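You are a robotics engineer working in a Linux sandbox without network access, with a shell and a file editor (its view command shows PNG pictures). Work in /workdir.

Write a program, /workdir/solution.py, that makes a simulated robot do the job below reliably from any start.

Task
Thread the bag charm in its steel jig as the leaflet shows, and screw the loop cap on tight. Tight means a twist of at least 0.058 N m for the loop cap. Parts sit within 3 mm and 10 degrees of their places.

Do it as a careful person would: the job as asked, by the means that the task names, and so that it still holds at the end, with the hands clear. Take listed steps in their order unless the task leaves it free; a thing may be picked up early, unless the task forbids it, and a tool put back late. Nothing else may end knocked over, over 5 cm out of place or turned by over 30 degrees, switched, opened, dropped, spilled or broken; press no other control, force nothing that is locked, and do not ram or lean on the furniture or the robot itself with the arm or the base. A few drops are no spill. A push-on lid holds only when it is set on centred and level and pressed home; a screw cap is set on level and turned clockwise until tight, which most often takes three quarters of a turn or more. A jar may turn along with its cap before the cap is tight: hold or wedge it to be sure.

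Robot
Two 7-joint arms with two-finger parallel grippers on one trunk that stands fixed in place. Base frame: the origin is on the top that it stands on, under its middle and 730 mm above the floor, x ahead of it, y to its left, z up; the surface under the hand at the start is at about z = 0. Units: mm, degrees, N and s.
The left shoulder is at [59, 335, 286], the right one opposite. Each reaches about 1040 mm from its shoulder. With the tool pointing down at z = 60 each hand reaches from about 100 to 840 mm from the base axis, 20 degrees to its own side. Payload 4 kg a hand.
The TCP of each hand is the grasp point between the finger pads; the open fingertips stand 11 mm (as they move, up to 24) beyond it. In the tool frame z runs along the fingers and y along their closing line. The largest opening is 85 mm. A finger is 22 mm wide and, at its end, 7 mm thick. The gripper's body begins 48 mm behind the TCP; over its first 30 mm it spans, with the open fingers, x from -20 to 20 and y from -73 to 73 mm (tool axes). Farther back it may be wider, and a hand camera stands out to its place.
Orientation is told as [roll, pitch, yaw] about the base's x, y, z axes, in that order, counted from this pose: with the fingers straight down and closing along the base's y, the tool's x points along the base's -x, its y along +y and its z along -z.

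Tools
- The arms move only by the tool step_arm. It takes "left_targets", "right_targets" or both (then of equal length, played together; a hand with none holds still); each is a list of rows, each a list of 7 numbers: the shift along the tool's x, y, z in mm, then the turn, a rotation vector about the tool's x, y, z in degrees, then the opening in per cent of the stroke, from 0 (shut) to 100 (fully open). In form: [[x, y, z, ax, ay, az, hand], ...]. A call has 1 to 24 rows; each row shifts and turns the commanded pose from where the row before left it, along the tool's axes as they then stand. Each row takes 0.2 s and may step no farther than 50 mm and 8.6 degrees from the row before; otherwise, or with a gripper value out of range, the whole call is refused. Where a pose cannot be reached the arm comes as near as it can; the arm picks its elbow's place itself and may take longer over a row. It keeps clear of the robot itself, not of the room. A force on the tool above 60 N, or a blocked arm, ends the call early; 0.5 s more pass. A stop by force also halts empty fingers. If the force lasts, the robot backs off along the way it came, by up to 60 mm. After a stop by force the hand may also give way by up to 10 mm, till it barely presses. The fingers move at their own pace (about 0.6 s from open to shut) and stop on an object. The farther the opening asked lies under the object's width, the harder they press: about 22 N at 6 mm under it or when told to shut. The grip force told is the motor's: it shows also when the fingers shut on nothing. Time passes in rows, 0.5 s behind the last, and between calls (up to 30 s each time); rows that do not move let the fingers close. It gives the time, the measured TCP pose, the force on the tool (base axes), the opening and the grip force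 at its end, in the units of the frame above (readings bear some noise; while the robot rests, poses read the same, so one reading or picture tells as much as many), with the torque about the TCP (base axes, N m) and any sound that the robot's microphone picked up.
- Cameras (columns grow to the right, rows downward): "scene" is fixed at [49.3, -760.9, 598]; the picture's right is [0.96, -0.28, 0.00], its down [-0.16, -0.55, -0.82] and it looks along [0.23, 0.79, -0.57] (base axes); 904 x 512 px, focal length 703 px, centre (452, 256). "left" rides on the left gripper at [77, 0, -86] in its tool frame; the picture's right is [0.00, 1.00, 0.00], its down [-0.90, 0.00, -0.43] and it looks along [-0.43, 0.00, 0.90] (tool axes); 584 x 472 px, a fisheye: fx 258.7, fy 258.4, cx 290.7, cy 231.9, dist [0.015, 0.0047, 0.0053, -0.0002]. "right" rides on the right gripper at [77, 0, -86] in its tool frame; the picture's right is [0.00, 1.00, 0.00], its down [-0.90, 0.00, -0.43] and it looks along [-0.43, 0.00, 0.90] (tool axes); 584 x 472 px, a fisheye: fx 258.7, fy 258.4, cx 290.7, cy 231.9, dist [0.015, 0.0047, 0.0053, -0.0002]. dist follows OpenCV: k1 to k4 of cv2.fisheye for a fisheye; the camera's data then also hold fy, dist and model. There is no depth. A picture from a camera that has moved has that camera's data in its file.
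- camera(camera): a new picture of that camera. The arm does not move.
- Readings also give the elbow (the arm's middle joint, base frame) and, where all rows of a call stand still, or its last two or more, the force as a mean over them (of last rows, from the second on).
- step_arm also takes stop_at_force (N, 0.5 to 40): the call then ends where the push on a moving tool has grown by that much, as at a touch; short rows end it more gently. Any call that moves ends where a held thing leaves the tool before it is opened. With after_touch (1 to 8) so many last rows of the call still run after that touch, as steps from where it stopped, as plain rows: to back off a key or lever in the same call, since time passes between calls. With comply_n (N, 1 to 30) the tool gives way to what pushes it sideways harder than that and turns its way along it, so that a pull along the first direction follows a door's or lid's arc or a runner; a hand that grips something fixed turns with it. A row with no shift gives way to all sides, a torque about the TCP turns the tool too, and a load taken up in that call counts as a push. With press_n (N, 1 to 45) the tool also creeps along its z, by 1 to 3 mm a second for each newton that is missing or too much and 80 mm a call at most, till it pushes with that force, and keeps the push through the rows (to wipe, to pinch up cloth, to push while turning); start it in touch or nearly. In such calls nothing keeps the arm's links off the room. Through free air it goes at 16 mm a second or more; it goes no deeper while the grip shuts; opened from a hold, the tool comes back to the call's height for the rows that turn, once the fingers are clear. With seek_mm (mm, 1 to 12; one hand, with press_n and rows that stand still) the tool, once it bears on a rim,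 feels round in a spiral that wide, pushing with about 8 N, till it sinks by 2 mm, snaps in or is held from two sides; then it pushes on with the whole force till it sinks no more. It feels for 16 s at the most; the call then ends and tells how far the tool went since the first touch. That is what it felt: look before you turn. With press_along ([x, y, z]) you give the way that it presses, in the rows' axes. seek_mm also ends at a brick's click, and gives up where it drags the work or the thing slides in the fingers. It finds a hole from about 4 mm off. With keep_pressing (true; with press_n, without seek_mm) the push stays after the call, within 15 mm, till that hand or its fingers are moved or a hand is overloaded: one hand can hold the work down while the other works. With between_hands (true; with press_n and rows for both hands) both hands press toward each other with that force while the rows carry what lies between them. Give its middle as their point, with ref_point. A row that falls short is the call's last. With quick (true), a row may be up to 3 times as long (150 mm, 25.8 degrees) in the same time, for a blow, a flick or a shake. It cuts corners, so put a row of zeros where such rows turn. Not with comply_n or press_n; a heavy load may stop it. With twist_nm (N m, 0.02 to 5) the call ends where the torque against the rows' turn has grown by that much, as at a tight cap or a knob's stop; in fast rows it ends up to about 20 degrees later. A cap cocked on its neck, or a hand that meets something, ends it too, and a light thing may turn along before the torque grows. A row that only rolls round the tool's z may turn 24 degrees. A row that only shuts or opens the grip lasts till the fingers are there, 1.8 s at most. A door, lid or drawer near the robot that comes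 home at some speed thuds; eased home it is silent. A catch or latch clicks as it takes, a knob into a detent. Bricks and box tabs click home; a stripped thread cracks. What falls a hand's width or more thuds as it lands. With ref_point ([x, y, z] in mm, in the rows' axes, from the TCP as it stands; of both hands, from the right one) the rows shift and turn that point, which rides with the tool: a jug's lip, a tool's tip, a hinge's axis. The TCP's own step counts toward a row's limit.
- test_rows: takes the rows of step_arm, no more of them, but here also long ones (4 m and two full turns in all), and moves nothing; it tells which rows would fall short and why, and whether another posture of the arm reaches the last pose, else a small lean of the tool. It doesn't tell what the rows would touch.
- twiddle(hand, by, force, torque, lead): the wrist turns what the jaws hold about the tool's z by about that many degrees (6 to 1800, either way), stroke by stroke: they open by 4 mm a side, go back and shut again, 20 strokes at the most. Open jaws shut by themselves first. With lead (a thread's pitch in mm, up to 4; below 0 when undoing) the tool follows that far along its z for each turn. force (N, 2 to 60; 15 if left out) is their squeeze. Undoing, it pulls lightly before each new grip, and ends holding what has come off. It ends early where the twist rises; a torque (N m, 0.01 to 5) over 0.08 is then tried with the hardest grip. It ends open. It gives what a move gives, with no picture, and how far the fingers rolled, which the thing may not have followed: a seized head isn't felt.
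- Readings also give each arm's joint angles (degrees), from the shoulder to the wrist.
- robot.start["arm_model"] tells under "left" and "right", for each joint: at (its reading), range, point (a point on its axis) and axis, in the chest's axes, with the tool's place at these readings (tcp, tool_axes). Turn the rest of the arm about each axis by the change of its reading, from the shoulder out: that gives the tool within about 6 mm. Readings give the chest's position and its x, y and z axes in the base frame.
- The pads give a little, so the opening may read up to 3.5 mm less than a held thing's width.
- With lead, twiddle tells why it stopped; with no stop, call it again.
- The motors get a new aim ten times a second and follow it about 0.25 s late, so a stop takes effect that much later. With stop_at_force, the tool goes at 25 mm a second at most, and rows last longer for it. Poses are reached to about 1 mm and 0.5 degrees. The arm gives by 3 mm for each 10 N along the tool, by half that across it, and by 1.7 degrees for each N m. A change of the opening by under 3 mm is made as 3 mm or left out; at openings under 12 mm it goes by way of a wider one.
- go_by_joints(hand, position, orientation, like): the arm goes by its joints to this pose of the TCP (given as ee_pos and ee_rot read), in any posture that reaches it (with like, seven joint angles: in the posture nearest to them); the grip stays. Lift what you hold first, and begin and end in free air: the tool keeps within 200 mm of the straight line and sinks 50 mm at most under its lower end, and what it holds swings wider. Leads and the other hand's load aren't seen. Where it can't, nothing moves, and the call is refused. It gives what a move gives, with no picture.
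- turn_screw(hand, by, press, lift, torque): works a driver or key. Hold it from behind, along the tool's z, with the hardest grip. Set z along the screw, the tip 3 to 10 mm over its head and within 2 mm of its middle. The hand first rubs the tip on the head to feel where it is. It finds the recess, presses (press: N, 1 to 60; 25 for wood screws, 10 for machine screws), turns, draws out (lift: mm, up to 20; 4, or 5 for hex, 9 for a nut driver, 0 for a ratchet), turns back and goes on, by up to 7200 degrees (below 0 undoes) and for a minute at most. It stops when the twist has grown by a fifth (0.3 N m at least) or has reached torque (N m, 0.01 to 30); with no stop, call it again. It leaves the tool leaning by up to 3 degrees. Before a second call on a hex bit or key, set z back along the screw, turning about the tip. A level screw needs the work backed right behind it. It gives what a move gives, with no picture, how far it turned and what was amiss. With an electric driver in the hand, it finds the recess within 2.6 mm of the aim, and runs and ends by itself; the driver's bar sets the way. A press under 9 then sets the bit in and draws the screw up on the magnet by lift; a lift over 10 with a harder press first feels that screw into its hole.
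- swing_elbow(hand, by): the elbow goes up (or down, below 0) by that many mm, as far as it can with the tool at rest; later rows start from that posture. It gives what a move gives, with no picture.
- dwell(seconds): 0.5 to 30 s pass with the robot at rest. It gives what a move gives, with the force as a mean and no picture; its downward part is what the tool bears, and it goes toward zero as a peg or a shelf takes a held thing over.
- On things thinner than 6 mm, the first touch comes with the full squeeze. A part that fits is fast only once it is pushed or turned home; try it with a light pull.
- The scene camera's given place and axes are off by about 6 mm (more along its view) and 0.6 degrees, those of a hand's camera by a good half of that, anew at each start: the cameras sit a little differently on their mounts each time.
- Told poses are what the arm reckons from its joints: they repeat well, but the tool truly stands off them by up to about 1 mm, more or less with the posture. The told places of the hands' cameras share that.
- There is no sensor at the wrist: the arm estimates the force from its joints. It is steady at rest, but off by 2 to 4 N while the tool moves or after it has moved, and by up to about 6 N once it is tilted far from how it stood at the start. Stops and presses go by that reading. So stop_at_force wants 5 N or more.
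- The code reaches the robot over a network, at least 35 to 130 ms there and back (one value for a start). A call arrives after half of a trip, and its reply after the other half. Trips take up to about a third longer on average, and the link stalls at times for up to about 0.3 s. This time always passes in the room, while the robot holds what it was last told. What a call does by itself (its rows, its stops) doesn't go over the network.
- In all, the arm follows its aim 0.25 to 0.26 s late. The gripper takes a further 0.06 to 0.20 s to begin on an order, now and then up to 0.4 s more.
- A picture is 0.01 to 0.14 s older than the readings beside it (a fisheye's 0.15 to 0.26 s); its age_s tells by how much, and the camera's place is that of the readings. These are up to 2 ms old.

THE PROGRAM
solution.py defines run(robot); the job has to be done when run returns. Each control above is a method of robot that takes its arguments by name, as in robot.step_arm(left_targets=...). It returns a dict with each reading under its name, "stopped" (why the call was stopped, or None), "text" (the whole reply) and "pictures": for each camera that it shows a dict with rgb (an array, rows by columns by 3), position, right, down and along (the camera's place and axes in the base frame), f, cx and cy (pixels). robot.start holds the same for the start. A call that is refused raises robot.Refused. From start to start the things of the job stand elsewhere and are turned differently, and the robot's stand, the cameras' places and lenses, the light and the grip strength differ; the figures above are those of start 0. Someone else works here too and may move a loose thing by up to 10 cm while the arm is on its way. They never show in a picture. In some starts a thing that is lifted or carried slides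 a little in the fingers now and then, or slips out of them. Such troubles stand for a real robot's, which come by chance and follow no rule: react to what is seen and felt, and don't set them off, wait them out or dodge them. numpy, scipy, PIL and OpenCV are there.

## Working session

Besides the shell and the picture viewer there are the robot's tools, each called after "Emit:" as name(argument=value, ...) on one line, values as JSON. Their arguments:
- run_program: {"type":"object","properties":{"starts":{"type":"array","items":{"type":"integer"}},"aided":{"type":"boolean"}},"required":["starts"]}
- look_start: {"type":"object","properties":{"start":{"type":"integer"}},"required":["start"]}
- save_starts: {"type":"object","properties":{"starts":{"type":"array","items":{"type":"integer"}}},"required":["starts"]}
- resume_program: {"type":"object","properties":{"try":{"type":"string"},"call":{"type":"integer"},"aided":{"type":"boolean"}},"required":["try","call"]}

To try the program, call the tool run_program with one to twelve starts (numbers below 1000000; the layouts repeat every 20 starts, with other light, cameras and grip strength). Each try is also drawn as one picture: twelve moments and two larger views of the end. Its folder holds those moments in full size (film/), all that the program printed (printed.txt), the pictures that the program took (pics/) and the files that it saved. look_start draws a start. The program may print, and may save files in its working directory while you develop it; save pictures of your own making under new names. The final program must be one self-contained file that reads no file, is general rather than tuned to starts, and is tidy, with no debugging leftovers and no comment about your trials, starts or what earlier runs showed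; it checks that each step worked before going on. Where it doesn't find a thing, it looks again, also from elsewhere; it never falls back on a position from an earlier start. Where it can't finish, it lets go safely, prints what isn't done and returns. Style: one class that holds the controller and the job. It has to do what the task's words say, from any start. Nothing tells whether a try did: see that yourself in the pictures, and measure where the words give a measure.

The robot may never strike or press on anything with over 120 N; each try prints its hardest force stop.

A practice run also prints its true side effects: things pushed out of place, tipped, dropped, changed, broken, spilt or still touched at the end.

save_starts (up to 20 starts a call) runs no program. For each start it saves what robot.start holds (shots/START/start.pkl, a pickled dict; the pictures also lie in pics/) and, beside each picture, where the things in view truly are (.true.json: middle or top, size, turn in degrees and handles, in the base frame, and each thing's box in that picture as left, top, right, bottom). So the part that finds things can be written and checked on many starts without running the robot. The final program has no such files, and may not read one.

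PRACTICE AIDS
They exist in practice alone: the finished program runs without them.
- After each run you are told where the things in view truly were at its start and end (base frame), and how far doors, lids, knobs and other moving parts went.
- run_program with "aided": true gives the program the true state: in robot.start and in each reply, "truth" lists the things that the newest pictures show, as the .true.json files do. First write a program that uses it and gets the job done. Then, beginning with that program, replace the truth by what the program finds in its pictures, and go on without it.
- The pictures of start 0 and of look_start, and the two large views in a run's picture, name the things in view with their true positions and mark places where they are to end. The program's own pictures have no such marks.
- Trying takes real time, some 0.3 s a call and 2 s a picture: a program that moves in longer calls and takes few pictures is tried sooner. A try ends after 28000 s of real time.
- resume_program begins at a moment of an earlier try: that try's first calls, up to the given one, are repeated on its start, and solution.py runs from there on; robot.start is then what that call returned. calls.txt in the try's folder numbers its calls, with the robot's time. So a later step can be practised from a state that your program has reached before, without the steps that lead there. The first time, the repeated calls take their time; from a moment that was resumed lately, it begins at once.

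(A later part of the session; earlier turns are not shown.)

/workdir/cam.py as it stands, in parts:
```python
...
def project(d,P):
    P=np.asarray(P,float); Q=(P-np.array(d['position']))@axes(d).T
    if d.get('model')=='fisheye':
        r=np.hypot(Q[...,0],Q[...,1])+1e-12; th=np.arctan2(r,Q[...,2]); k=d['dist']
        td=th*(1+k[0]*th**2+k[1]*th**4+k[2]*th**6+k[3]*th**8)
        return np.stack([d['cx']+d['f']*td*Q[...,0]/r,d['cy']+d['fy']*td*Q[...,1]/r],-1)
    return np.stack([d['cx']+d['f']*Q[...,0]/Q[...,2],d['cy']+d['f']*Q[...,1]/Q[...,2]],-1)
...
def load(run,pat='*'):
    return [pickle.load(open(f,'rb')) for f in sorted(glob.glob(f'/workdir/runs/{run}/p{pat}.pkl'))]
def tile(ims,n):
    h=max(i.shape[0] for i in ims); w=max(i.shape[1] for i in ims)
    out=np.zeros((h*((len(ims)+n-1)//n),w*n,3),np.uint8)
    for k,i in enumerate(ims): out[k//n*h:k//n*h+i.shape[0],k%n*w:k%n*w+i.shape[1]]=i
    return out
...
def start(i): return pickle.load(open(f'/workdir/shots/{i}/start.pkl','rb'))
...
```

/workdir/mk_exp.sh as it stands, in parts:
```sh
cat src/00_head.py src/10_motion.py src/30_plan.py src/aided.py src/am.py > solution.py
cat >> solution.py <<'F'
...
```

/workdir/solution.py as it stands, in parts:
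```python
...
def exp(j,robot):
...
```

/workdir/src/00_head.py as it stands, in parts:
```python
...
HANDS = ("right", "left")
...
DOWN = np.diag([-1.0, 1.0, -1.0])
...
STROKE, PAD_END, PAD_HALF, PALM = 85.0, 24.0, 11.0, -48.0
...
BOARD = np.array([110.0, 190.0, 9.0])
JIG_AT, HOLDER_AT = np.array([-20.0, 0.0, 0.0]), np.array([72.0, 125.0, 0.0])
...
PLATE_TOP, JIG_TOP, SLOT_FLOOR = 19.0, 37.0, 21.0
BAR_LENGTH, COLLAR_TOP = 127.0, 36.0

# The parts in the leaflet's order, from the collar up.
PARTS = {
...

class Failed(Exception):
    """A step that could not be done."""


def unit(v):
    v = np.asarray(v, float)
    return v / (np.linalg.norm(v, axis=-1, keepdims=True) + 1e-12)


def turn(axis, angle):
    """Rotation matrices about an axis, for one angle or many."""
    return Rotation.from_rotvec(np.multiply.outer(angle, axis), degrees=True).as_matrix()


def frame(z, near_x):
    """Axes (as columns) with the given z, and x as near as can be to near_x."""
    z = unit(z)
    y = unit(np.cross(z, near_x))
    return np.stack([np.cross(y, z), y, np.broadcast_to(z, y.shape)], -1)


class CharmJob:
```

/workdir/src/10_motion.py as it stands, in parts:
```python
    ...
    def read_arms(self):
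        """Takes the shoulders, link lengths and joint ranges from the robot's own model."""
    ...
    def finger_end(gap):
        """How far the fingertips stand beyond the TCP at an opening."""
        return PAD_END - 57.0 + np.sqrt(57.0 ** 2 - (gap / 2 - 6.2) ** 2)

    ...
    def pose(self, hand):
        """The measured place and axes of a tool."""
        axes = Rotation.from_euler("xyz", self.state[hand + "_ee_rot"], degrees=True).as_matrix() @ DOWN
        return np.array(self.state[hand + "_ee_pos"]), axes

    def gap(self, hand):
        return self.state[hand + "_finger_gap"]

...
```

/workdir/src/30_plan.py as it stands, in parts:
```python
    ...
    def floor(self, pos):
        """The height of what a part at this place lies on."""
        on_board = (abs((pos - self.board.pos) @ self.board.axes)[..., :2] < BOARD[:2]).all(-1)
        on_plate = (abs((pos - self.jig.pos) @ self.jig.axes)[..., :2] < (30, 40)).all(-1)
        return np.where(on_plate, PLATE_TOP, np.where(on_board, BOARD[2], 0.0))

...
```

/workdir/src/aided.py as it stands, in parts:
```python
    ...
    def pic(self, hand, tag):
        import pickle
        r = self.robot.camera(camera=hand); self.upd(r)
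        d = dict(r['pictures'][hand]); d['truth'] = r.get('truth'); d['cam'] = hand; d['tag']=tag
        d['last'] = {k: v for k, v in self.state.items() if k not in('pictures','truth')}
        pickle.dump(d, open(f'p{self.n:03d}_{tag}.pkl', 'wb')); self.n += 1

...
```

View /workdir/v/a.png

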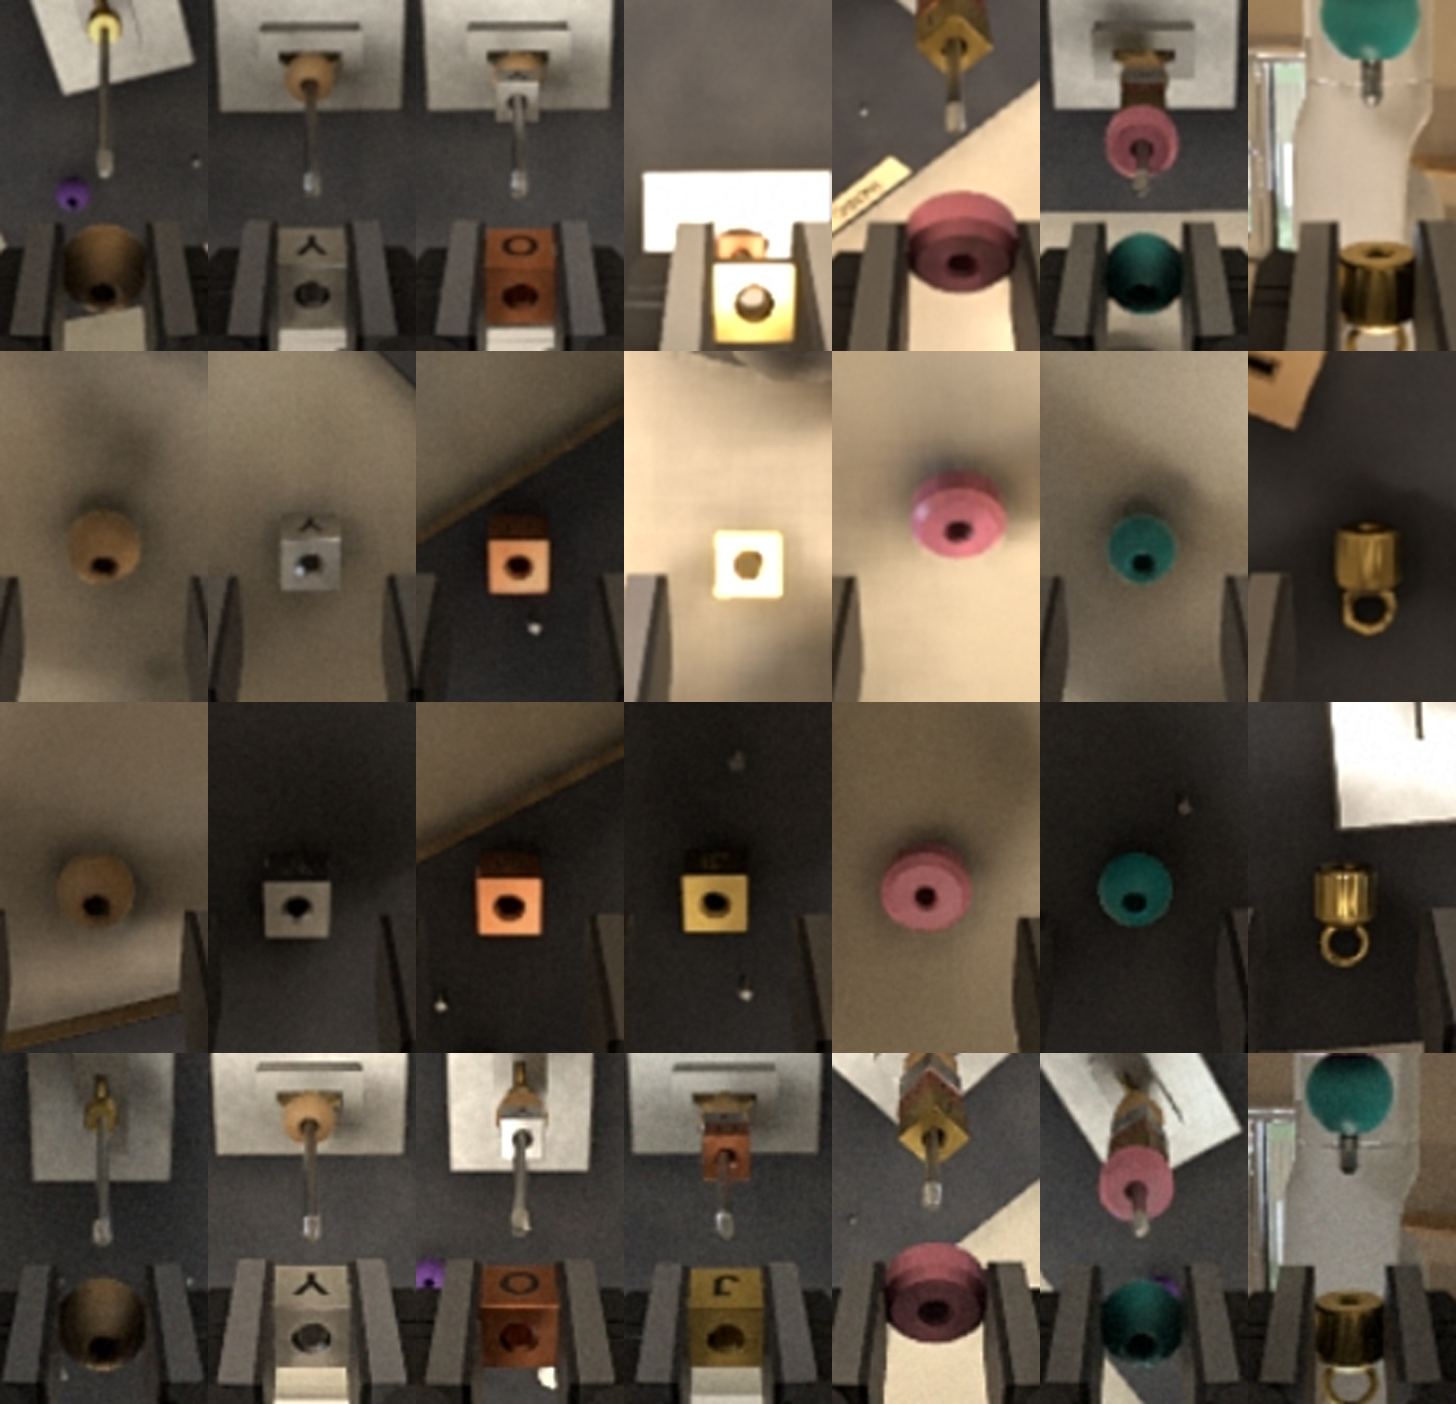

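```bash
cd /workdir && python3 - <<'E'
s=open('src/00_head.py').read()
a=s.index('# The parts in the leaflet'); b=s.index('class Failed')
s=s[:a]+'''# The parts in the leaflet's order, from the collar up. A hue is log(red / green), log(green / blue)
# against the table's.
BAR, CAP = "charm bar", "loop cap"
PARTS = {
    "wooden bead": Record(shape="ball", width=18.0, height=16.0, letter=None, hue=(0.18, 0.25)),
    "aluminium cube": Record(shape="cube", width=14.0, height=14.0, letter="Y", hue=(-0.02, -0.07)),
    "copper cube": Record(shape="cube", width=14.0, height=14.0, letter="O", hue=(0.43, 0.32)),
    "brass cube": Record(shape="cube", width=14.0, height=14.0, letter="J", hue=(0.14, 0.49)),
    "pink bead": Record(shape="disc", width=20.0, height=10.0, letter=None, hue=(0.41, -0.24)),
    "teal bead": Record(shape="ball", width=17.0, height=15.0, letter=None, hue=(-1.06, -0.1)),
    CAP: Record(shape="cap", width=14.0, height=14.0, letter=None, hue=(0.14, 0.49)),
}


'''+s[b:]
open('src/00_head.py','w').write(s)
E
cat > src/20_sight.py <<'E'

    # ------------------------------------------------------------------ cameras

    def snap(self, hand):
        """A picture by a hand's camera at rest, as lightness and two hues, with all that places it."""
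        self.state = self.robot.dwell(seconds=0.5)
        picture = self.robot.camera(camera=hand)["pictures"][hand]
        rgb = cv2.GaussianBlur(np.asarray(picture["rgb"], np.float32), (0, 0), 0.6)
        tones = np.log(rgb + 6) @ np.float32([[1 / 3, 1, 0], [1 / 3, -1, 1], [1 / 3, 0, -1]])
        view = Record(hand=hand, tones=tones, eye=np.array(picture["position"]), tool=self.pose(hand),
                      axes=np.stack([picture[key] for key in ("right", "down", "along")], 1), gap=self.gap(hand),
                      focal=np.array([picture["f"], picture["fy"]]), bend=np.array(picture["dist"]),
                      centre=np.array([picture["cx"], picture["cy"]]) - 0.5)
        view.clear = self.clear_pixels(view)
        return view

    def clear_pixels(self, view):
        """One where a picture shows the room, zero on the lens's rim and on the hand's own fingers."""
        clear = np.zeros(view.tones.shape[:2], np.float32)
        cv2.circle(clear, (clear.shape[1] // 2, clear.shape[0] // 2), clear.shape[1] // 2 - 8, 1, -1)
        half, end = view.gap / 2, self.finger_end(view.gap)
        sections = [(11.5, half - 0.5, half + 8, end), (11.5, half - 0.5, half + 8, end - 10),
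                    (11.5, half - 0.5, half + 20, end - 14), (14, half - 0.5, half + 36, end - 38),
                    (20, half / 2 - 2, half + 45, end - 52), (20, 0, 85, PALM - 20), (45, 0, 85, PALM - 40)]
        blocks = list(zip(sections, sections[1:])) + [((24, 0, 45, PALM + 3), sections[-1])]
        for side in (1, -1):
            for block in blocks:
                corners = np.array([(x, side * y, z) for w, *ys, z in block for x in (w, -w) for y in ys])
                pixels = self.project(view, view.tool[0] + corners @ view.tool[1].T)
                cv2.fillConvexPoly(clear, cv2.convexHull(np.int32(pixels.round())), 0)
        return clear

    def project(self, view, points, lens=None):
        """The pixels that show points of the base frame."""
        lens = self.lens[view.hand] if lens is None else lens
        local = (points - view.eye - view.axes @ lens[:3]) @ (view.axes @ turn(lens[3:6], 1.0))
        aside = np.sqrt(local[..., 0] ** 2 + local[..., 1] ** 2) + 1e-9
        angle = np.minimum(np.arctan2(aside, local[..., 2]), 1.6)
        spread = angle * np.polyval([*view.bend[:0:-1], view.bend[0] + lens[6] / 100, 1 + lens[7] / 100], angle ** 2)
        return view.centre + lens[8:10] + view.focal * local[..., :2] * (spread / aside)[..., None]

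    @staticmethod
    def sample(image, pixels):
        return cv2.remap(image, np.float32(pixels), None, cv2.INTER_LINEAR)

    def known_edges(self, view, board):
        """Short pieces of the board's and the fingers' outlines, each with the dark side on its left."""
        x, y, yaw, growth = board
        axes, lines = turn(Z, yaw), []
        corners = (BOARD + (growth, growth, 0)) * [(1, -1, 1), (1, 1, 1), (-1, 1, 1), (-1, -1, 1)]
        eye = (view.eye - self.board.pos) @ self.board.axes
        for first, last in zip(corners, np.roll(corners, -1, 0)):
            outward = unit(np.cross(last - first, Z))
            if eye @ outward < BOARD @ abs(outward) + 10:
                lines.append(np.linspace(first, last, 50)[1:-1] @ axes.T + (x, y, 0))
        half, end = view.gap / 2, self.finger_end(view.gap)
        for first, last in (((11, half + 1, end - 3.8), (11, half + 6, end - 3.8)),
                            ((-7, half + 0.1, end), (4, half + 0.1, end)),
                            ((-11, half, end - 24), (-11, half, end - 6))):
            for side in (1, -1):
                lines.append(view.tool[0] + np.linspace(first, last, 4)[::side] * (1, side, 1) @ view.tool[1].T)
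        return np.concatenate([np.stack([line[:-1], line[1:]], 1) for line in lines])

    def edge_offsets(self, view, values, reach):
        """How far the known edges lie off their places in a picture, and how that varies with the values."""
        def drawn(values):
            return self.project(view, self.known_edges(view, values[10:]), values[:10])

        ends = drawn(values)
        middles, normals = ends.mean(1), unit(ends[:, 1] - ends[:, 0])[:, ::-1] * (-1, 1)
        steps = np.arange(-reach, reach, 0.1)
        across = np.exp(self.sample(view.tones, middles[:, None] + steps[:, None] * normals[:, None])[..., 0])
        rise = ndimage.gaussian_filter1d(across, 6, order=1)
        good = (rise.max(1) > 0.8) & (self.sample(view.clear, [middles + (reach + 3) * normals])[0] > 0.9)
        slopes = [((drawn(values + 0.01 * step).mean(1) - middles) * normals).sum(1) / 0.01 for step in np.eye(14)]
        return steps[rise.argmax(1)][good], np.transpose(slopes)[good]

    def calibrate(self, hand, views):
        """Finds how a hand's camera truly sits, and where the board is, from edges of known shape."""
        guess = np.array([0] * 10 + [*self.board.pos[:2], heading(self.board.axes[:, 0]), -0.3])
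        trust = np.array([4, 4, 8, 0.4, 0.4, 0.4, 0.3, 0.6, 2, 2, 15, 15, 3, 0.2]) ** -2.0
        values = guess.copy()
        for reach in (22, 14, 8, 4, 2.5, 2.5):
            offsets, slopes = map(np.concatenate, zip(*[self.edge_offsets(view, values, reach) for view in views]))
            step = np.zeros(14)
            for scale in (2, 2, 4, 8, 8, 8):
                weighted = slopes.T * 3 / (1 + ((offsets - slopes @ step) / (0.2 + reach / scale)) ** 2)
                step = np.linalg.solve(weighted @ slopes + np.diag(trust), weighted @ offsets + trust * (guess - values))
            values += step
        if np.count_nonzero(abs(offsets) < 1) < 100:
            raise Failed(f"the {hand} camera does not show the board's edges")
        self.lens[hand] = values[:10]
        return values[10:13]
E
python3 - <<'E'
s=open('/workdir/src/00_head.py').read()
s=s.replace('''def frame(z, near_x):''','''def heading(v):
    return np.degrees(np.arctan2(v[..., 1], v[..., 0]))


def frame(z, near_x):''')
open('/workdir/src/00_head.py','w').write(s)
E
cat > src/22_find.py <<'E'

    # ------------------------------------------------------------------ finding things

    def find_board(self, view):
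        """The dark rectangle of the board's size in a picture, or None."""
        cell = 2.5
        grid = np.stack(np.meshgrid(np.arange(40, 700, cell), np.arange(-500, 500, cell), BOARD[2]), -1)[:, :, 0]
        pixels = self.project(view, grid)
        light, seen = self.sample(view.tones, pixels)[..., 0], self.sample(view.clear, pixels) > 0.9
        best, least = None, 45.0
        for darker in (0.3, 0.45, 0.6, 0.8):
            dark = np.uint8(seen & (light < np.percentile(light[seen], 60) - darker))
            dark = cv2.morphologyEx(dark, cv2.MORPH_OPEN, np.ones((9, 9)))
            for outline in cv2.findContours(dark, cv2.RETR_EXTERNAL, cv2.CHAIN_APPROX_SIMPLE)[0]:
                middle, size, yaw = cv2.minAreaRect(outline)
                yaw = (yaw + 90 * (size[0] > size[1]) + 90) % 180 - 90
                misfit = abs(np.sort(size) * cell - 2 * BOARD[:2]).sum()
                if misfit < least:
                    best, least = Record(pos=np.array([*grid[0, 0, :2] + cell * np.array(middle), 0]),
                                         axes=turn(Z, yaw)), misfit
        return best
E
cat > src/dev_init.py <<'E'

    def __init__(self, robot):
        self.robot, self.state = robot, robot.start
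        self.read_arms()
        self.lens = {h: np.zeros(10) for h in HANDS}
        self.board = self.jig = self.bar = self.leaflet = None
        self.things = {}
        self.threaded = []
        self.random = np.random.default_rng(0)
E
cat > off.py <<'E'
import os,glob,pickle,numpy as np,cv2,types,sys
np.set_printoptions(precision=2,suppress=True,linewidth=220)
src=''.join(open(f).read() for f in sorted(glob.glob('/workdir/src/[0-3]*.py')))+open('/workdir/src/dev_init.py').read()
open('/workdir/_off.py','w').write(src)
from _off import *
from cam import load,tile
class Replay:
    def __init__(s,i): s.start=pickle.load(open(f'/workdir/shots/{i%20}/start.pkl','rb'))
    def dwell(s,seconds): return s.d['last']
    def camera(s,camera): return {'pictures':{camera:s.d}}
def view(j,d):
    j.robot.d=d; v=j.snap(d['cam']); v.tag=d['tag']; v.rgb=np.asarray(d['rgb'])[...,::-1].copy(); v.T={t['name']:t for t in d['truth'] or []}; return v
STARTS=(1,2,3,4,6,9,10,13,15,16)
def views(j,pat): return [view(j,d) for d in load(j.run,pat)]
def job(s,cal=True):
    j=CharmJob(Replay(s)); j.run=f'007_start{s}'
    if cal:
        j.lens,j.board=pickle.load(open(f'/workdir/v/cal{s}.pkl','rb')); j.jig=Record(pos=j.board.pos+JIG_AT,axes=np.eye(3))
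    return j
E
cat > t_cal2.py <<'E'
from off import *
C=pickle.load(open('cal.pkl','rb'))
for s in STARTS:
    j=job(s,False); P=views(j,'*_park'); V=views(j,'*_survey'); b=np.array(P[0].T['black work board']['centre'])
    B=[j.find_board(v) for v in P]; j.board=B[0]; out=[]
    for h,bb in zip(HANDS,B):
        r=j.calibrate(h,[v for v in P+V if v.hand==h]); out.append(r)
        print(s,h[0],bb and (bb.pos-b)[:2],r-[*b[:2],0],j.lens[h],'d',j.lens[h][:3]-C[s,h][:3])
    r=np.mean(out,0); j.board=Record(pos=np.array([*r[:2],0]),axes=turn(Z,r[2]))
    pickle.dump((j.lens,j.board),open(f'v/cal{s}.pkl','wb'))
ims=[]
for v in V[:2]+V[3:4]:
    im=v.rgb.copy(); im[...,1][v.clear==0]+=40; ims.append(im)
cv2.imwrite('v/a.png',tile(ims,3))
E
time python3 t_cal2.py
```

```text
Traceback (most recent call last):
  File "/workdir/t_cal2.py", line 4, in <module>
    j=job(s,False); P=views(j,'*_park'); V=views(j,'*_survey'); b=np.array(P[0].T['black work board']['centre'])
                                                                           ~~~~~~^^^^^^^^^^^^^^^^^^^^
KeyError: 'black work board'

real	0m0.707s
user	0m0.739s
sys	0m0.087s
```

View /workdir/v/a.png

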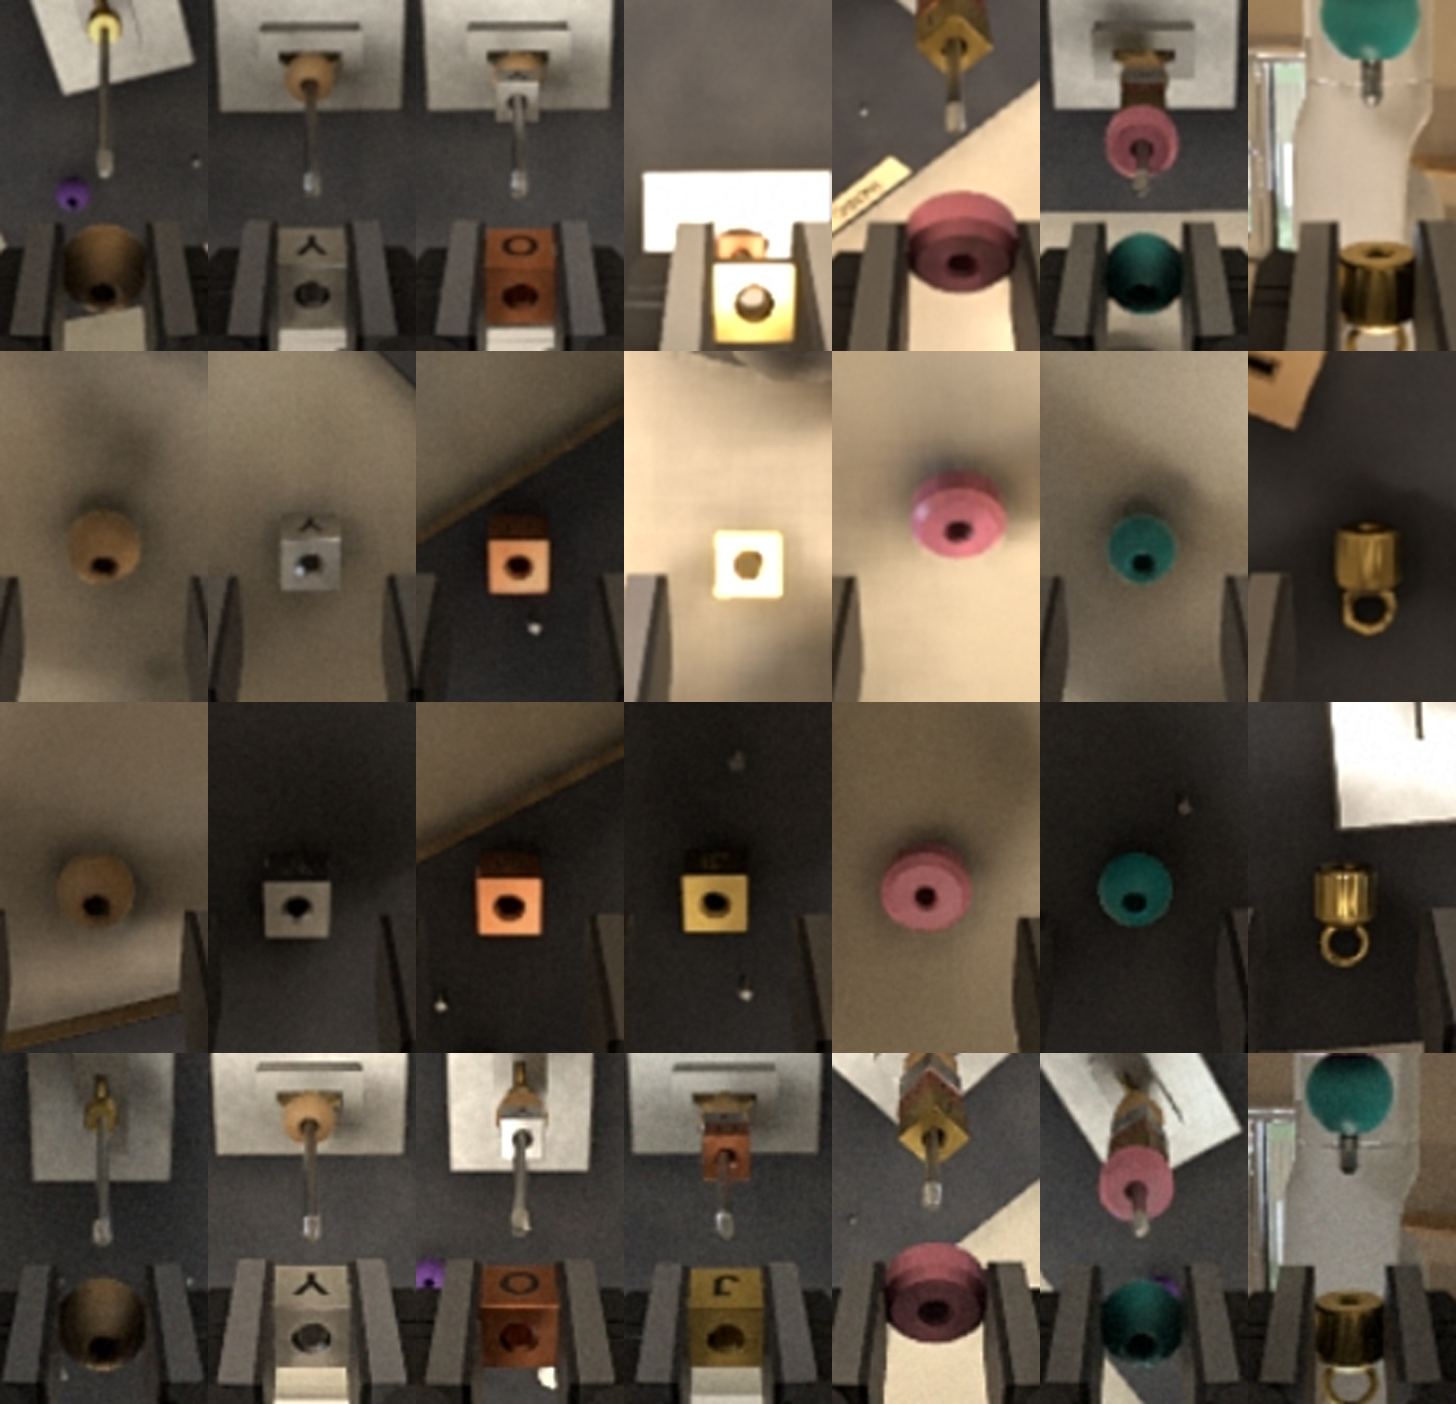

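```bash
cd /workdir && sed -i "s/P\[0\].T\['black work board'\]/truth(s)['black work board']/" t_cal2.py && echo "from tr import truth" >> off.py && time python3 t_cal2.py
```

```text
1 r [-2.25 -9.75] [-0.75 -0.13  0.13] [ 0.51  0.16 -8.32 -0.17 -0.08  0.22  0.03 -0.21  0.72  1.67] d [ 0.15 -0.08 -0.46]
1 l [ 1.5 -8.5] [-0.93  0.04  0.21] [-3.7   2.35 10.07 -0.11  0.19  0.   -0.07  0.48  0.52  0.58] d [ 0.69  2.48 -1.97]
2 r [ 4. -1.] [-0.75  0.39  0.06] [ 1.35  2.25 -3.34 -0.01  0.05 -0.37  0.11 -0.04  0.15  0.83] d [0.18 1.06 0.86]
2 l [-0.8  -2.25] [-0.75  0.76  0.11] [-4.68  3.41 -3.27  0.09  0.4   0.02  0.03  0.67  0.76  1.13] d [-1.23  1.03 -1.29]
3 r [-3.5 -8.5] [-0.3  -0.54  0.  ] [ 0.33  1.75  1.55  0.12 -0.58 -0.13 -0.02  0.06  0.32  1.52] d [ 0.58  0.87 -1.09]
3 l [-1.  -3.5] [-0.56 -0.17  0.03] [-0.79  0.12  1.53 -0.05  0.08 -0.12 -0.27  0.32  0.7   0.47] d [0.99 0.11 0.04]
4 r [ -1.   -12.25] [-0.56 -0.71  0.08] [-0.41 -1.23 -3.17 -0.14 -0.72 -0.2  -0.1  -0.08 -0.96  0.47] d [ 0.53  0.61 -1.35]
4 l [1.5 1.5] [ 0.19 -0.6  -0.04] [ 0.59  0.55  3.07 -0.16  0.06 -0.   -0.21 -0.06  0.21  0.39] d [ 0.46 -0.1   0.07]
6 r [ 2.75 -7.25] [-0.38  0.56  0.25] [ 0.42 -0.22 -0.22 -0.42 -0.07  0.03 -0.12 -0.03  1.73  1.18] d [ 1.29  0.26 -0.86]
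6 l [3.65 8.26] [0.12 0.45 0.07] [ 1.95 -1.88 -3.66 -0.43  0.32  0.46 -0.04  0.2   0.33  1.05] d [-0.74  0.27 -1.68]
9 r [ -7.25 -11.  ] [-0.23 -0.37  0.11] [-2.26  0.55 -8.89  0.11 -0.18 -0.16 -0.11 -0.02  0.59 -0.15] d [ 0.15 -0.86 -0.93]
9 l [0.25 0.25] [-0.37 -0.49 -0.07] [-1.62 -1.79 -4.23 -0.27  0.08  0.29  0.09  0.01  0.55  1.45] d [ 0.43  1.06 -0.52]
10 r [2.75 7.75] [-0.16 -1.1   0.06] [ 7.33 -2.57  5.73 -0.43 -0.15 -0.16  0.02 -0.34 -1.01  0.59] d [ 1.11 -0.06  0.57]
10 l [1.5  5.25] [-0.46  1.    0.16] [ 4.36  1.67 -4.51 -0.08 -0.03  0.14  0.12  0.11  0.56  0.54] d [-0.45  0.38 -0.02]
13 r [ 5.25 -1.  ] [-0.19 -1.    0.  ] [-1.54  1.76  5.5  -0.24  0.13 -0.   -0.22 -0.06  0.57 -0.07] d [ 0.3  -0.61 -0.86]
13 l [-2.25 -8.5 ] [ 0.68 -0.17  0.09] [-2.53  0.56  1.73  0.22 -0.27  0.08 -0.11  0.    0.75  0.82] d [ 1.87 -0.33  3.13]
15 r [ 0.25 -1.  ] [0.21 0.34 0.11] [ 2.85  2.11  3.63  0.05 -0.09  0.07 -0.15 -0.14  0.96  0.12] d [ 0.05 -0.4   0.01]
15 l [1.5 6.5] [0.38 1.27 0.13] [ 1.91  2.85 -0.83  0.13  0.22 -0.25  0.08 -0.11  0.88 -0.11] d [ 0.59  0.14 -0.95]
16 r [4.   0.25] [0.03 0.3  0.1 ] [ 0.38  3.85  1.25 -0.3   0.18 -0.05  0.23  0.14  0.8   1.95] d [ 0.57  2.03 -1.02]
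16 l [0.25 6.5 ] [-0.7   0.24  0.42] [ 0.27  2.4  -4.96  0.1   0.71 -0.18 -0.01  0.93  0.37  0.29] d [ 1.4   1.23 -3.36]
real	0m8.276s
user	0m8.139s
sys	0m0.271s
```

```bash
cd /workdir && cat > src/21_fit.py <<'E'

    # ------------------------------------------------------------------ outlines of things

    @staticmethod
    def strokes(points, faces=(0, 0), radius=0.0, dark=0.0, weight=1.0):
        """Rows (middle, direction, two face normals, radius, dark inside) for an edge through the points."""
        points = np.asarray(points, float)
        rows = np.zeros((len(points) - 1, 14))
        rows[:, :3], rows[:, 3:6] = (points[1:] + points[:-1]) / 2, np.diff(points, axis=0) * weight
        rows[:, 6:9], rows[:, 9:12] = faces
        rows[:, 12:] = radius, dark
        return rows

    @staticmethod
    def circle(radius, z, count=16):
        return turn(Z, np.linspace(0, 360, count + 1)) @ (radius, 0, z)

    @staticmethod
    def turned(rows, axes):
        return np.column_stack([(rows[:, :12].reshape(-1, 4, 3) @ axes.T).reshape(-1, 12), rows[:, 12:]])

    def tube(self, points, radius, **options):
        return np.concatenate([self.strokes(points[::way], radius=radius, **options) for way in (1, -1)])

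    def rim(self, radius, z, face, slope=0.0, **options):
        """A round edge between a face (None for the mantle) and a surface that leans by the slope."""
        rows = self.strokes(self.circle(radius, z, 20), **options)
        outward = unit(rows[:, :3] * (1, 1, 0))
        rows[:, 6:9], rows[:, 9:12] = outward if face is None else face, unit(outward + slope * Z)
        return rows

    def box(self, half, low, high, step, **options):
        rows = []
        corners = np.array([(1, -1, 0), (1, 1, 0), (-1, 1, 0), (-1, -1, 0)]) * (*half, 0)
        for first, last in zip(corners, np.roll(corners, -1, 0)):
            along = unit(last - first)
            edges = ((first + high * Z, last + high * Z, Z), (first + low * Z, last + low * Z, -Z),
                     (last + low * Z, last + high * Z, along))
            for start, end, face in edges[:3 if high > low else 1]:
                points = np.linspace(start, end, int(np.linalg.norm(end - start) / step) + 2)
                rows.append(self.strokes(points, (np.cross(along, Z), face), **options))
        return np.concatenate(rows)

    def outline(self, name):
        """The edges that a thing can show, in its own frame, with z along its hole."""
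        if name == "jig":
            return np.concatenate([self.box((30, 40), BOARD[2], PLATE_TOP, 12),
                                   self.box((9.5, 19.5), PLATE_TOP, JIG_TOP, 8),
                                   self.box((2.1, 11.7), JIG_TOP, JIG_TOP, 5)])
        if name == BAR:
            return np.concatenate([self.tube(np.outer(np.linspace(COLLAR_TOP, BAR_LENGTH, 20), Z), 1.5),
                                   self.rim(6, COLLAR_TOP, Z), self.rim(1.5, BAR_LENGTH, Z, weight=2)])
        part = PARTS[name]
        radius, top = part.width / 2, part.height / 2
        hole = self.strokes(self.circle(2.9, top, 12), (Z, Z), dark=1, weight=1.5)
        rows = [self.turned(hole, DOWN)] + [hole] * (part.shape != "cap")
        if part.shape == "ball":
            spokes = Rotation.create_group("I").apply(unit((1, 0.3, 0.1)))
            rows += [self.strokes([-spoke / 2, spoke / 2], radius=radius) for spoke in spokes]
        elif part.shape == "disc":
            rows.append(self.tube(np.outer(np.linspace(-3, 3, 3), Z), radius))
            for end in (1, -1):
                rows += [self.rim(radius, end * (top - 2), None, end), self.rim(radius - 2, end * top, end * Z, end)]
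        elif part.shape == "cube":
            rows.append(self.box((radius, radius), -top, top, 4))
            for line in LETTERS[part.letter]:
                drawn = self.tube([(radius, *point) for point in line], 0.7, faces=(X, X), dark=1)
                rows += [self.turned(drawn, axes) for axes in turn(Z, np.arange(0, 360, 90.0))]
        else:
            rows += [self.tube(np.outer(np.linspace(-6, 6, 5), Z), radius), self.rim(radius - 0.3, top, Z),
                     self.rim(radius - 0.3, -top, -Z), self.tube(self.circle(5.3, 0)[:, [0, 2, 1]] + 12.7 * Z, 1.1)]
        return np.concatenate(rows)

    def evidence(self, outline, view, pos, axes, reach=0.6, behind_fingers=True):
        """For many poses, how plainly a picture shows each edge of an outline, and how much each counts."""
        sight = unit(np.einsum("hi,hij->hj", view.eye - pos - axes @ outline[:, :3].mean(0), axes))
        across = np.cross(outline[:, 3:6], sight[:, None])
        length = np.sqrt(np.einsum("hni,hni->hn", across, across)) + 1e-9
        facing = np.maximum(sight @ outline[:, 6:9].T, sight @ outline[:, 9:12].T)
        weight = length * np.clip(1.8 * facing + ~outline[:, 6:9].any(1), 0, 1)
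        tones = []
        for side in (-reach, reach):
            points = outline[:, :3] + across * ((outline[:, 12] + side) / length)[..., None]
            pixels = self.project(view, pos[:, None] + points @ np.swapaxes(axes, 1, 2))
            tones.append(self.sample(view.tones, pixels))
        step = (tones[1] - tones[0]) * np.float32([1, 2, 2])
        contrast = np.where(outline[:, 13] > 0, step[..., 0], np.sqrt(np.einsum("hni,hni->hn", step, step)) - 0.04)
        if behind_fingers:
            weight = weight * self.sample(view.clear, pixels)
        return np.arcsinh(contrast / 0.1), weight

    def match(self, outline, views, pos, axes, reach=0.6, **options):
        """For many poses, how well the pictures bear out an outline."""
        total = count = 0
        for view in views:
            shown, weight = self.evidence(outline, view, pos, axes, reach, **options)
            total, count = total + (shown * weight).sum(1), count + weight.sum(1)
        return total / (count + 10)

    def search(self, score, pos, axes, shifts, turns, rounds=8, scale=1.0):
        """The best pose near the given ones: rounds of ever smaller random shifts and turns (as rows)."""
        pos, axes = np.reshape(pos, (-1, 3)), np.reshape(axes, (-1, 3, 3))
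        for index in range(rounds):
            marks = np.concatenate([score(pos[i:i + 300], axes[i:i + 300], 0.6 + 0.7 * scale)
                                    for i in range(0, len(pos), 300)])
            kept = np.argsort(-marks)[:max(40 >> index, 3)]
            if index == rounds - 1:
                return Record(pos=pos[kept[0]], axes=axes[kept[0]], mark=marks[kept[0]])
            picks = np.resize(kept, max(600 >> index, 150))
            size = scale * (np.arange(len(picks)) >= len(kept))[:, None]
            pos = pos[picks] + size * self.random.normal(size=(len(picks), len(shifts))) @ shifts
            axes = turn(size * self.random.normal(size=(len(picks), len(turns))) @ turns, 1.0) @ axes[picks]
            scale *= 0.68

    def fit_part(self, name, views, near):
        """The pose of a loose part that lies near a place."""
        part, outline, count = PARTS[name], self.outline(name), 3000
        lying = turn(X, 90.0)
        ways_up = {"cube": Rotation.create_group("O").as_matrix(), "disc": [np.eye(3)] * 5 + [lying],
                   "ball": [np.eye(3)], "cap": lying @ turn(Z, np.array([0, 0, 30, 60, 90, 120, 150.0]))}[part.shape]

        def score(pos, axes, reach):
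            upright = abs(axes[:, 2])
            skew = {"cube": np.arccos(np.minimum(upright.max(1), 1)), "cap": upright[:, 2]}.get(
                part.shape, np.arccos(np.minimum(upright[:, 2], 1)))
            sunk = np.maximum(self.floor(pos) + part.height / 2 - 1 - pos[:, 2], 0)
            return self.match(outline, views, pos, axes, reach) - 0.5 * np.minimum(skew, 0.15) - 0.1 * sunk

        pos = near + self.random.normal(size=(count, 3)) * 2.5
        axes = turn(Z, self.random.uniform(0, 360, count)) @ self.random.choice(ways_up, count)
        leaning = np.arange(count) % 4 == 0
        pos[:, 2] = self.floor(pos) + part.height / 2 + leaning * self.random.uniform(0, 6, count)
        axes = turn(self.random.normal(size=(count, 3)) * 30 * leaning[:, None], 1.0) @ axes
        found = self.search(score, pos, axes, np.eye(3), np.eye(3) * 8, rounds=6)
        spun = Rotation.random(1500, random_state=self.random).as_matrix()
        others = {"cube": found.axes @ ways_up, "cap": found.axes @ turn(Z, np.arange(0, 180, 10.0))}.get(part.shape, spun)
        axes = np.concatenate([[found.axes], others, [np.eye(3)]])
        return self.search(score, np.tile(found.pos, (len(axes), 1)), axes, np.eye(3), np.eye(3) * 10, scale=0.5)
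E
cat > t_fit.py <<'E'
from off import *
import time
def true(t,name):
    c=np.array(t['centre']); y=np.radians(t['yaw'])
    return c-6*np.array([np.sin(y),-np.cos(y),0]) if name==CAP else c
def draw(j,name,v,f,size=54,k=3,outline=None,at=None):
    o=j.outline(name) if outline is None else outline
    m=j.project(v,f.pos if at is None else at); u,w=int(m[0])-size//2,int(m[1])-size//2
    im=cv2.getRectSubPix(v.rgb,(size,size),(u+size/2-.5,w+size/2-.5)); im=cv2.resize((255*(im/255)**.75).astype(np.uint8),None,fx=k,fy=k,interpolation=cv2.INTER_CUBIC)
    s=unit((v.eye-f.pos-f.axes@o[:,:3].mean(0))@f.axes); e,wt=j.evidence(o,v,f.pos[None],f.axes[None],behind_fingers=False)
    P=f.pos+(o[:,:3]+unit(np.cross(o[:,3:6],s))*o[:,12:13])@f.axes.T
    for q,a in zip((j.project(v,P)-[u,w]+.5)*k-.5,wt[0]):
        if a>0.3 and 0<=q.min() and q.max()<size*k-1: im[int(round(q[1])),int(round(q[0]))]=(0,255,0)
    return im
if __name__=='__main__':
  ims=[]
  for s in STARTS:
    j=job(s)
    for name in PARTS:
        if sys.argv[1:] and not any(a in name for a in sys.argv[1:]): continue
        V=views(j,'*_look_'+name.split()[0]); t=V[-1].T.get(name) if V else None
        if not t: continue
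        c=true(t,name); t0=time.time()
        f=j.fit_part(name,V,c+j.random.normal(size=3)*1.5)
        tilt=np.degrees(np.arccos(f.axes[2,2])); sh=PARTS[name].shape
        if sh in('ball','disc') or name=='copper cube': tilt=min(tilt,180-tilt)
        yaw=heading(f.axes[:,2])+90 if t['tilt']>20 else heading(f.axes[:,0]); m=90 if sh=='cube' else 360
        print(s,name[:6],f.pos-c,'tilt %d/%d'%(tilt,t['tilt']),'dyaw %d'%((yaw-t['yaw']+m/2)%m-m/2) if sh in('cube','cap') else '','%.2f'%f.mark,'%.1fs'%(time.time()-t0))
        ims+=[draw(j,name,v,f) for v in V]
  for k in range(0,len(ims),81): cv2.imwrite(f'v/fit{k//81}.png',tile(ims[k:k+81],9))
E
python3 t_fit.py
```

```text
1 wooden [0.07 0.04 1.53] tilt 0/0  1.97 0.4sTraceback (most recent call last):
  File "/workdir/t_fit.py", line 24, in <module>
    f=j.fit_part(name,V,c+j.random.normal(size=3)*1.5)
  File "/workdir/_off.py", line 561, in fit_part
    part, outline, count = PARTS[name], self.outline(name), 3000
                                        ~~~~~~~~~~~~^^^^^^
  File "/workdir/_off.py", line 510, in outline
    for line in LETTERS[part.letter]:
                ^^^^^^^
NameError: name 'LETTERS' is not defined
```

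```bash
cd /workdir && python3 - <<'E'
s=open('/workdir/src/00_head.py').read()
s=s.replace('''

class Failed''','''LETTERS = {
    "Y": [[(0, -4), (0, -2.2), (0, -0.5), (1.5, 1.8), (2.9, 4)], [(0, -0.5), (-1.5, 1.8), (-2.9, 4)]],
    "O": [[(3.3 * np.cos(angle), 3.6 * np.sin(angle)) for angle in np.linspace(0, 2 * np.pi, 11)]],
    "J": [[(1.4, 4), (1.4, 2), (1.4, 0), (1.4, -2), (0.6, -3.5), (-1.4, -3.5), (-2.3, -1.8)]],
}


class Failed''')
open('/workdir/src/00_head.py','w').write(s)
E
python3 t_fit.py
```

```text
1 wooden [0.07 0.04 1.53] tilt 0/0  1.97 0.5s
1 alumin [-0.05 -0.04  0.99] tilt 0/0 dyaw 0 1.58 0.7s
1 copper [-0.41  0.1   1.08] tilt 1/0 dyaw 2 1.90 0.7s
1 brass  [ 0.35 -0.68  0.35] tilt 1/0 dyaw 0 2.17 0.6s
1 pink b [-1.19  1.22  2.73] tilt 0/0  1.78 0.5s
1 teal b [0.1  0.32 1.14] tilt 0/0  2.49 0.5s
1 loop c [-0.16  0.97  4.22] tilt 90/90 dyaw 1 2.21 0.4s
2 wooden [0.13 0.24 0.76] tilt 60/66  1.79 0.5s
2 alumin [-0.4   0.28 -0.1 ] tilt 0/0 dyaw 1 1.75 0.5s
2 copper [-0.08  0.15  1.62] tilt 88/90 dyaw 0 1.96 0.9s
2 brass  [0.11 0.3  0.23] tilt 1/0 dyaw 1 2.36 0.5s
2 pink b [-0.37  0.49  0.47] tilt 0/0  1.89 0.8s
2 teal b [-0.16 -0.04 -0.18] tilt 0/0  2.77 0.6s
2 loop c [ 0.84 -0.29  0.67] tilt 93/90 dyaw -3 2.21 0.6s
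3 wooden [-0.78 -0.85 -0.82] tilt 0/0  1.70 0.6s
3 alumin [-1.   -0.58 -0.91] tilt 90/90 dyaw 4 1.32 0.8s
3 copper [ 0.28 -0.36 -0.  ] tilt 0/0 dyaw -4 1.73 0.9s
3 brass  [0.21 0.25 2.09] tilt 0/0 dyaw 0 2.23 0.8s
3 pink b [-0.89 -0.06  0.21] tilt 0/0  1.76 0.8s
3 teal b [ 0.48 -0.63  0.48] tilt 0/0  2.47 0.6s
3 loop c [-0.39 -2.04  0.5 ] tilt 87/90 dyaw 3 2.16 0.4s
4 wooden [ 0.14 -0.45  0.43] tilt 78/68  1.57 0.4s
4 alumin [-0.4  -0.86 -1.07] tilt 0/0 dyaw -2 1.90 0.5s
4 copper [-0.33 -0.78 -0.99] tilt 1/0 dyaw -1 2.22 0.6s
4 brass  [-0.23 -0.28  0.72] tilt 89/90 dyaw 0 2.15 0.5s
4 pink b [0.45 0.08 1.4 ] tilt 0/0  2.11 0.6s
4 teal b [ 0.17 -1.63 -1.1 ] tilt 0/0  2.57 0.5s
4 loop c [ 1.93 -0.16  0.19] tilt 89/90 dyaw 3 1.59 0.5s
6 wooden [ 0.38 -0.36 -0.  ] tilt 0/0  2.37 0.4s
6 alumin [-0.45  1.    0.01] tilt 0/0 dyaw 3 1.61 0.5s
6 copper [-0.6  -0.44  0.58] tilt 0/0 dyaw -4 1.92 0.7s
6 brass  [-0.24 -0.11  0.63] tilt 2/0 dyaw -1 2.06 0.6s
6 pink b [ 0.25 -0.42  0.17] tilt 53/53  1.61 0.8s
6 teal b [-0.28 -0.02 -0.21] tilt 0/0  2.58 0.7s
6 loop c [0.42 1.27 0.76] tilt 89/90 dyaw -2 1.97 0.6s
9 wooden [ 0.01 -0.55  1.33] tilt 0/0  2.51 0.4s
9 alumin [-0.51  0.43 -1.04] tilt 3/0 dyaw -1 1.92 0.5s
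9 copper [-0.21  0.38  0.5 ] tilt 0/0 dyaw 0 2.00 0.7s
9 brass  [-0.49 -0.34  0.24] tilt 0/0 dyaw -2 2.43 0.5s
9 pink b [-0.25  0.29 -0.84] tilt 0/0  1.85 0.8s
9 teal b [-1.69 -0.25  2.16] tilt 57/50  2.53 0.5s
9 loop c [-0.07 -0.22  1.43] tilt 89/90 dyaw 0 1.91 0.4s
10 wooden [-0.35  0.83  1.73] tilt 0/0  2.44 0.6s
10 alumin [-0.35 -1.45  0.16] tilt 0/0 dyaw 0 1.48 0.5s
13 wooden [-0.53 -0.65 -0.3 ] tilt 0/0  2.01 0.4s
13 alumin [-0.25  0.25 -0.98] tilt 89/90 dyaw 0 1.23 0.5s
13 copper [ 0.67 -0.31 -0.1 ] tilt 1/0 dyaw -3 2.12 0.8s
13 brass  [ 1.   -0.3  -0.11] tilt 179/0 dyaw 1 2.20 0.6s
13 pink b [1.17 0.75 0.95] tilt 43/43  1.77 0.7s
13 teal b [ 0.37 -0.61 -0.47] tilt 0/0  2.78 0.6s
13 loop c [ 0.82 -1.01  0.36] tilt 91/90 dyaw -1 1.65 0.6s
15 wooden [0.59 0.38 0.53] tilt 0/0  2.01 0.5s
15 alumin [ 0.23  0.62 -0.18] tilt 179/0 dyaw 0 2.41 0.6s
15 copper [0.03 0.3  0.29] tilt 1/0 dyaw 0 2.05 0.7s
15 brass  [-0.01  0.31 -0.38] tilt 178/0 dyaw 1 2.48 0.6s
15 pink b [ 0.46 -0.03  0.09] tilt 0/0  1.92 0.8s
15 teal b [ 0.35  0.1  -0.37] tilt 0/0  2.78 0.7s
15 loop c [0.79 0.12 1.87] tilt 90/90 dyaw 0 2.33 0.5s
16 wooden [-1.7   0.02  2.05] tilt 0/0  1.98 0.4s
16 alumin [ 0.47 -0.29  1.31] tilt 0/0 dyaw -4 1.59 0.7s
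16 copper [-0.22 -0.05  1.7 ] tilt 0/0 dyaw 2 1.95 0.7s
16 brass  [-0.54  0.65  0.35] tilt 0/0 dyaw -8 1.98 0.6s
16 pink b [ 0.59 -0.47  0.84] tilt 0/0  1.88 0.6s
16 teal b [-1.68  1.01  0.53] tilt 0/0  2.38 0.4s
16 loop c [-0.87  0.32  0.6 ] tilt 75/90 dyaw -6 1.70 0.5s
```

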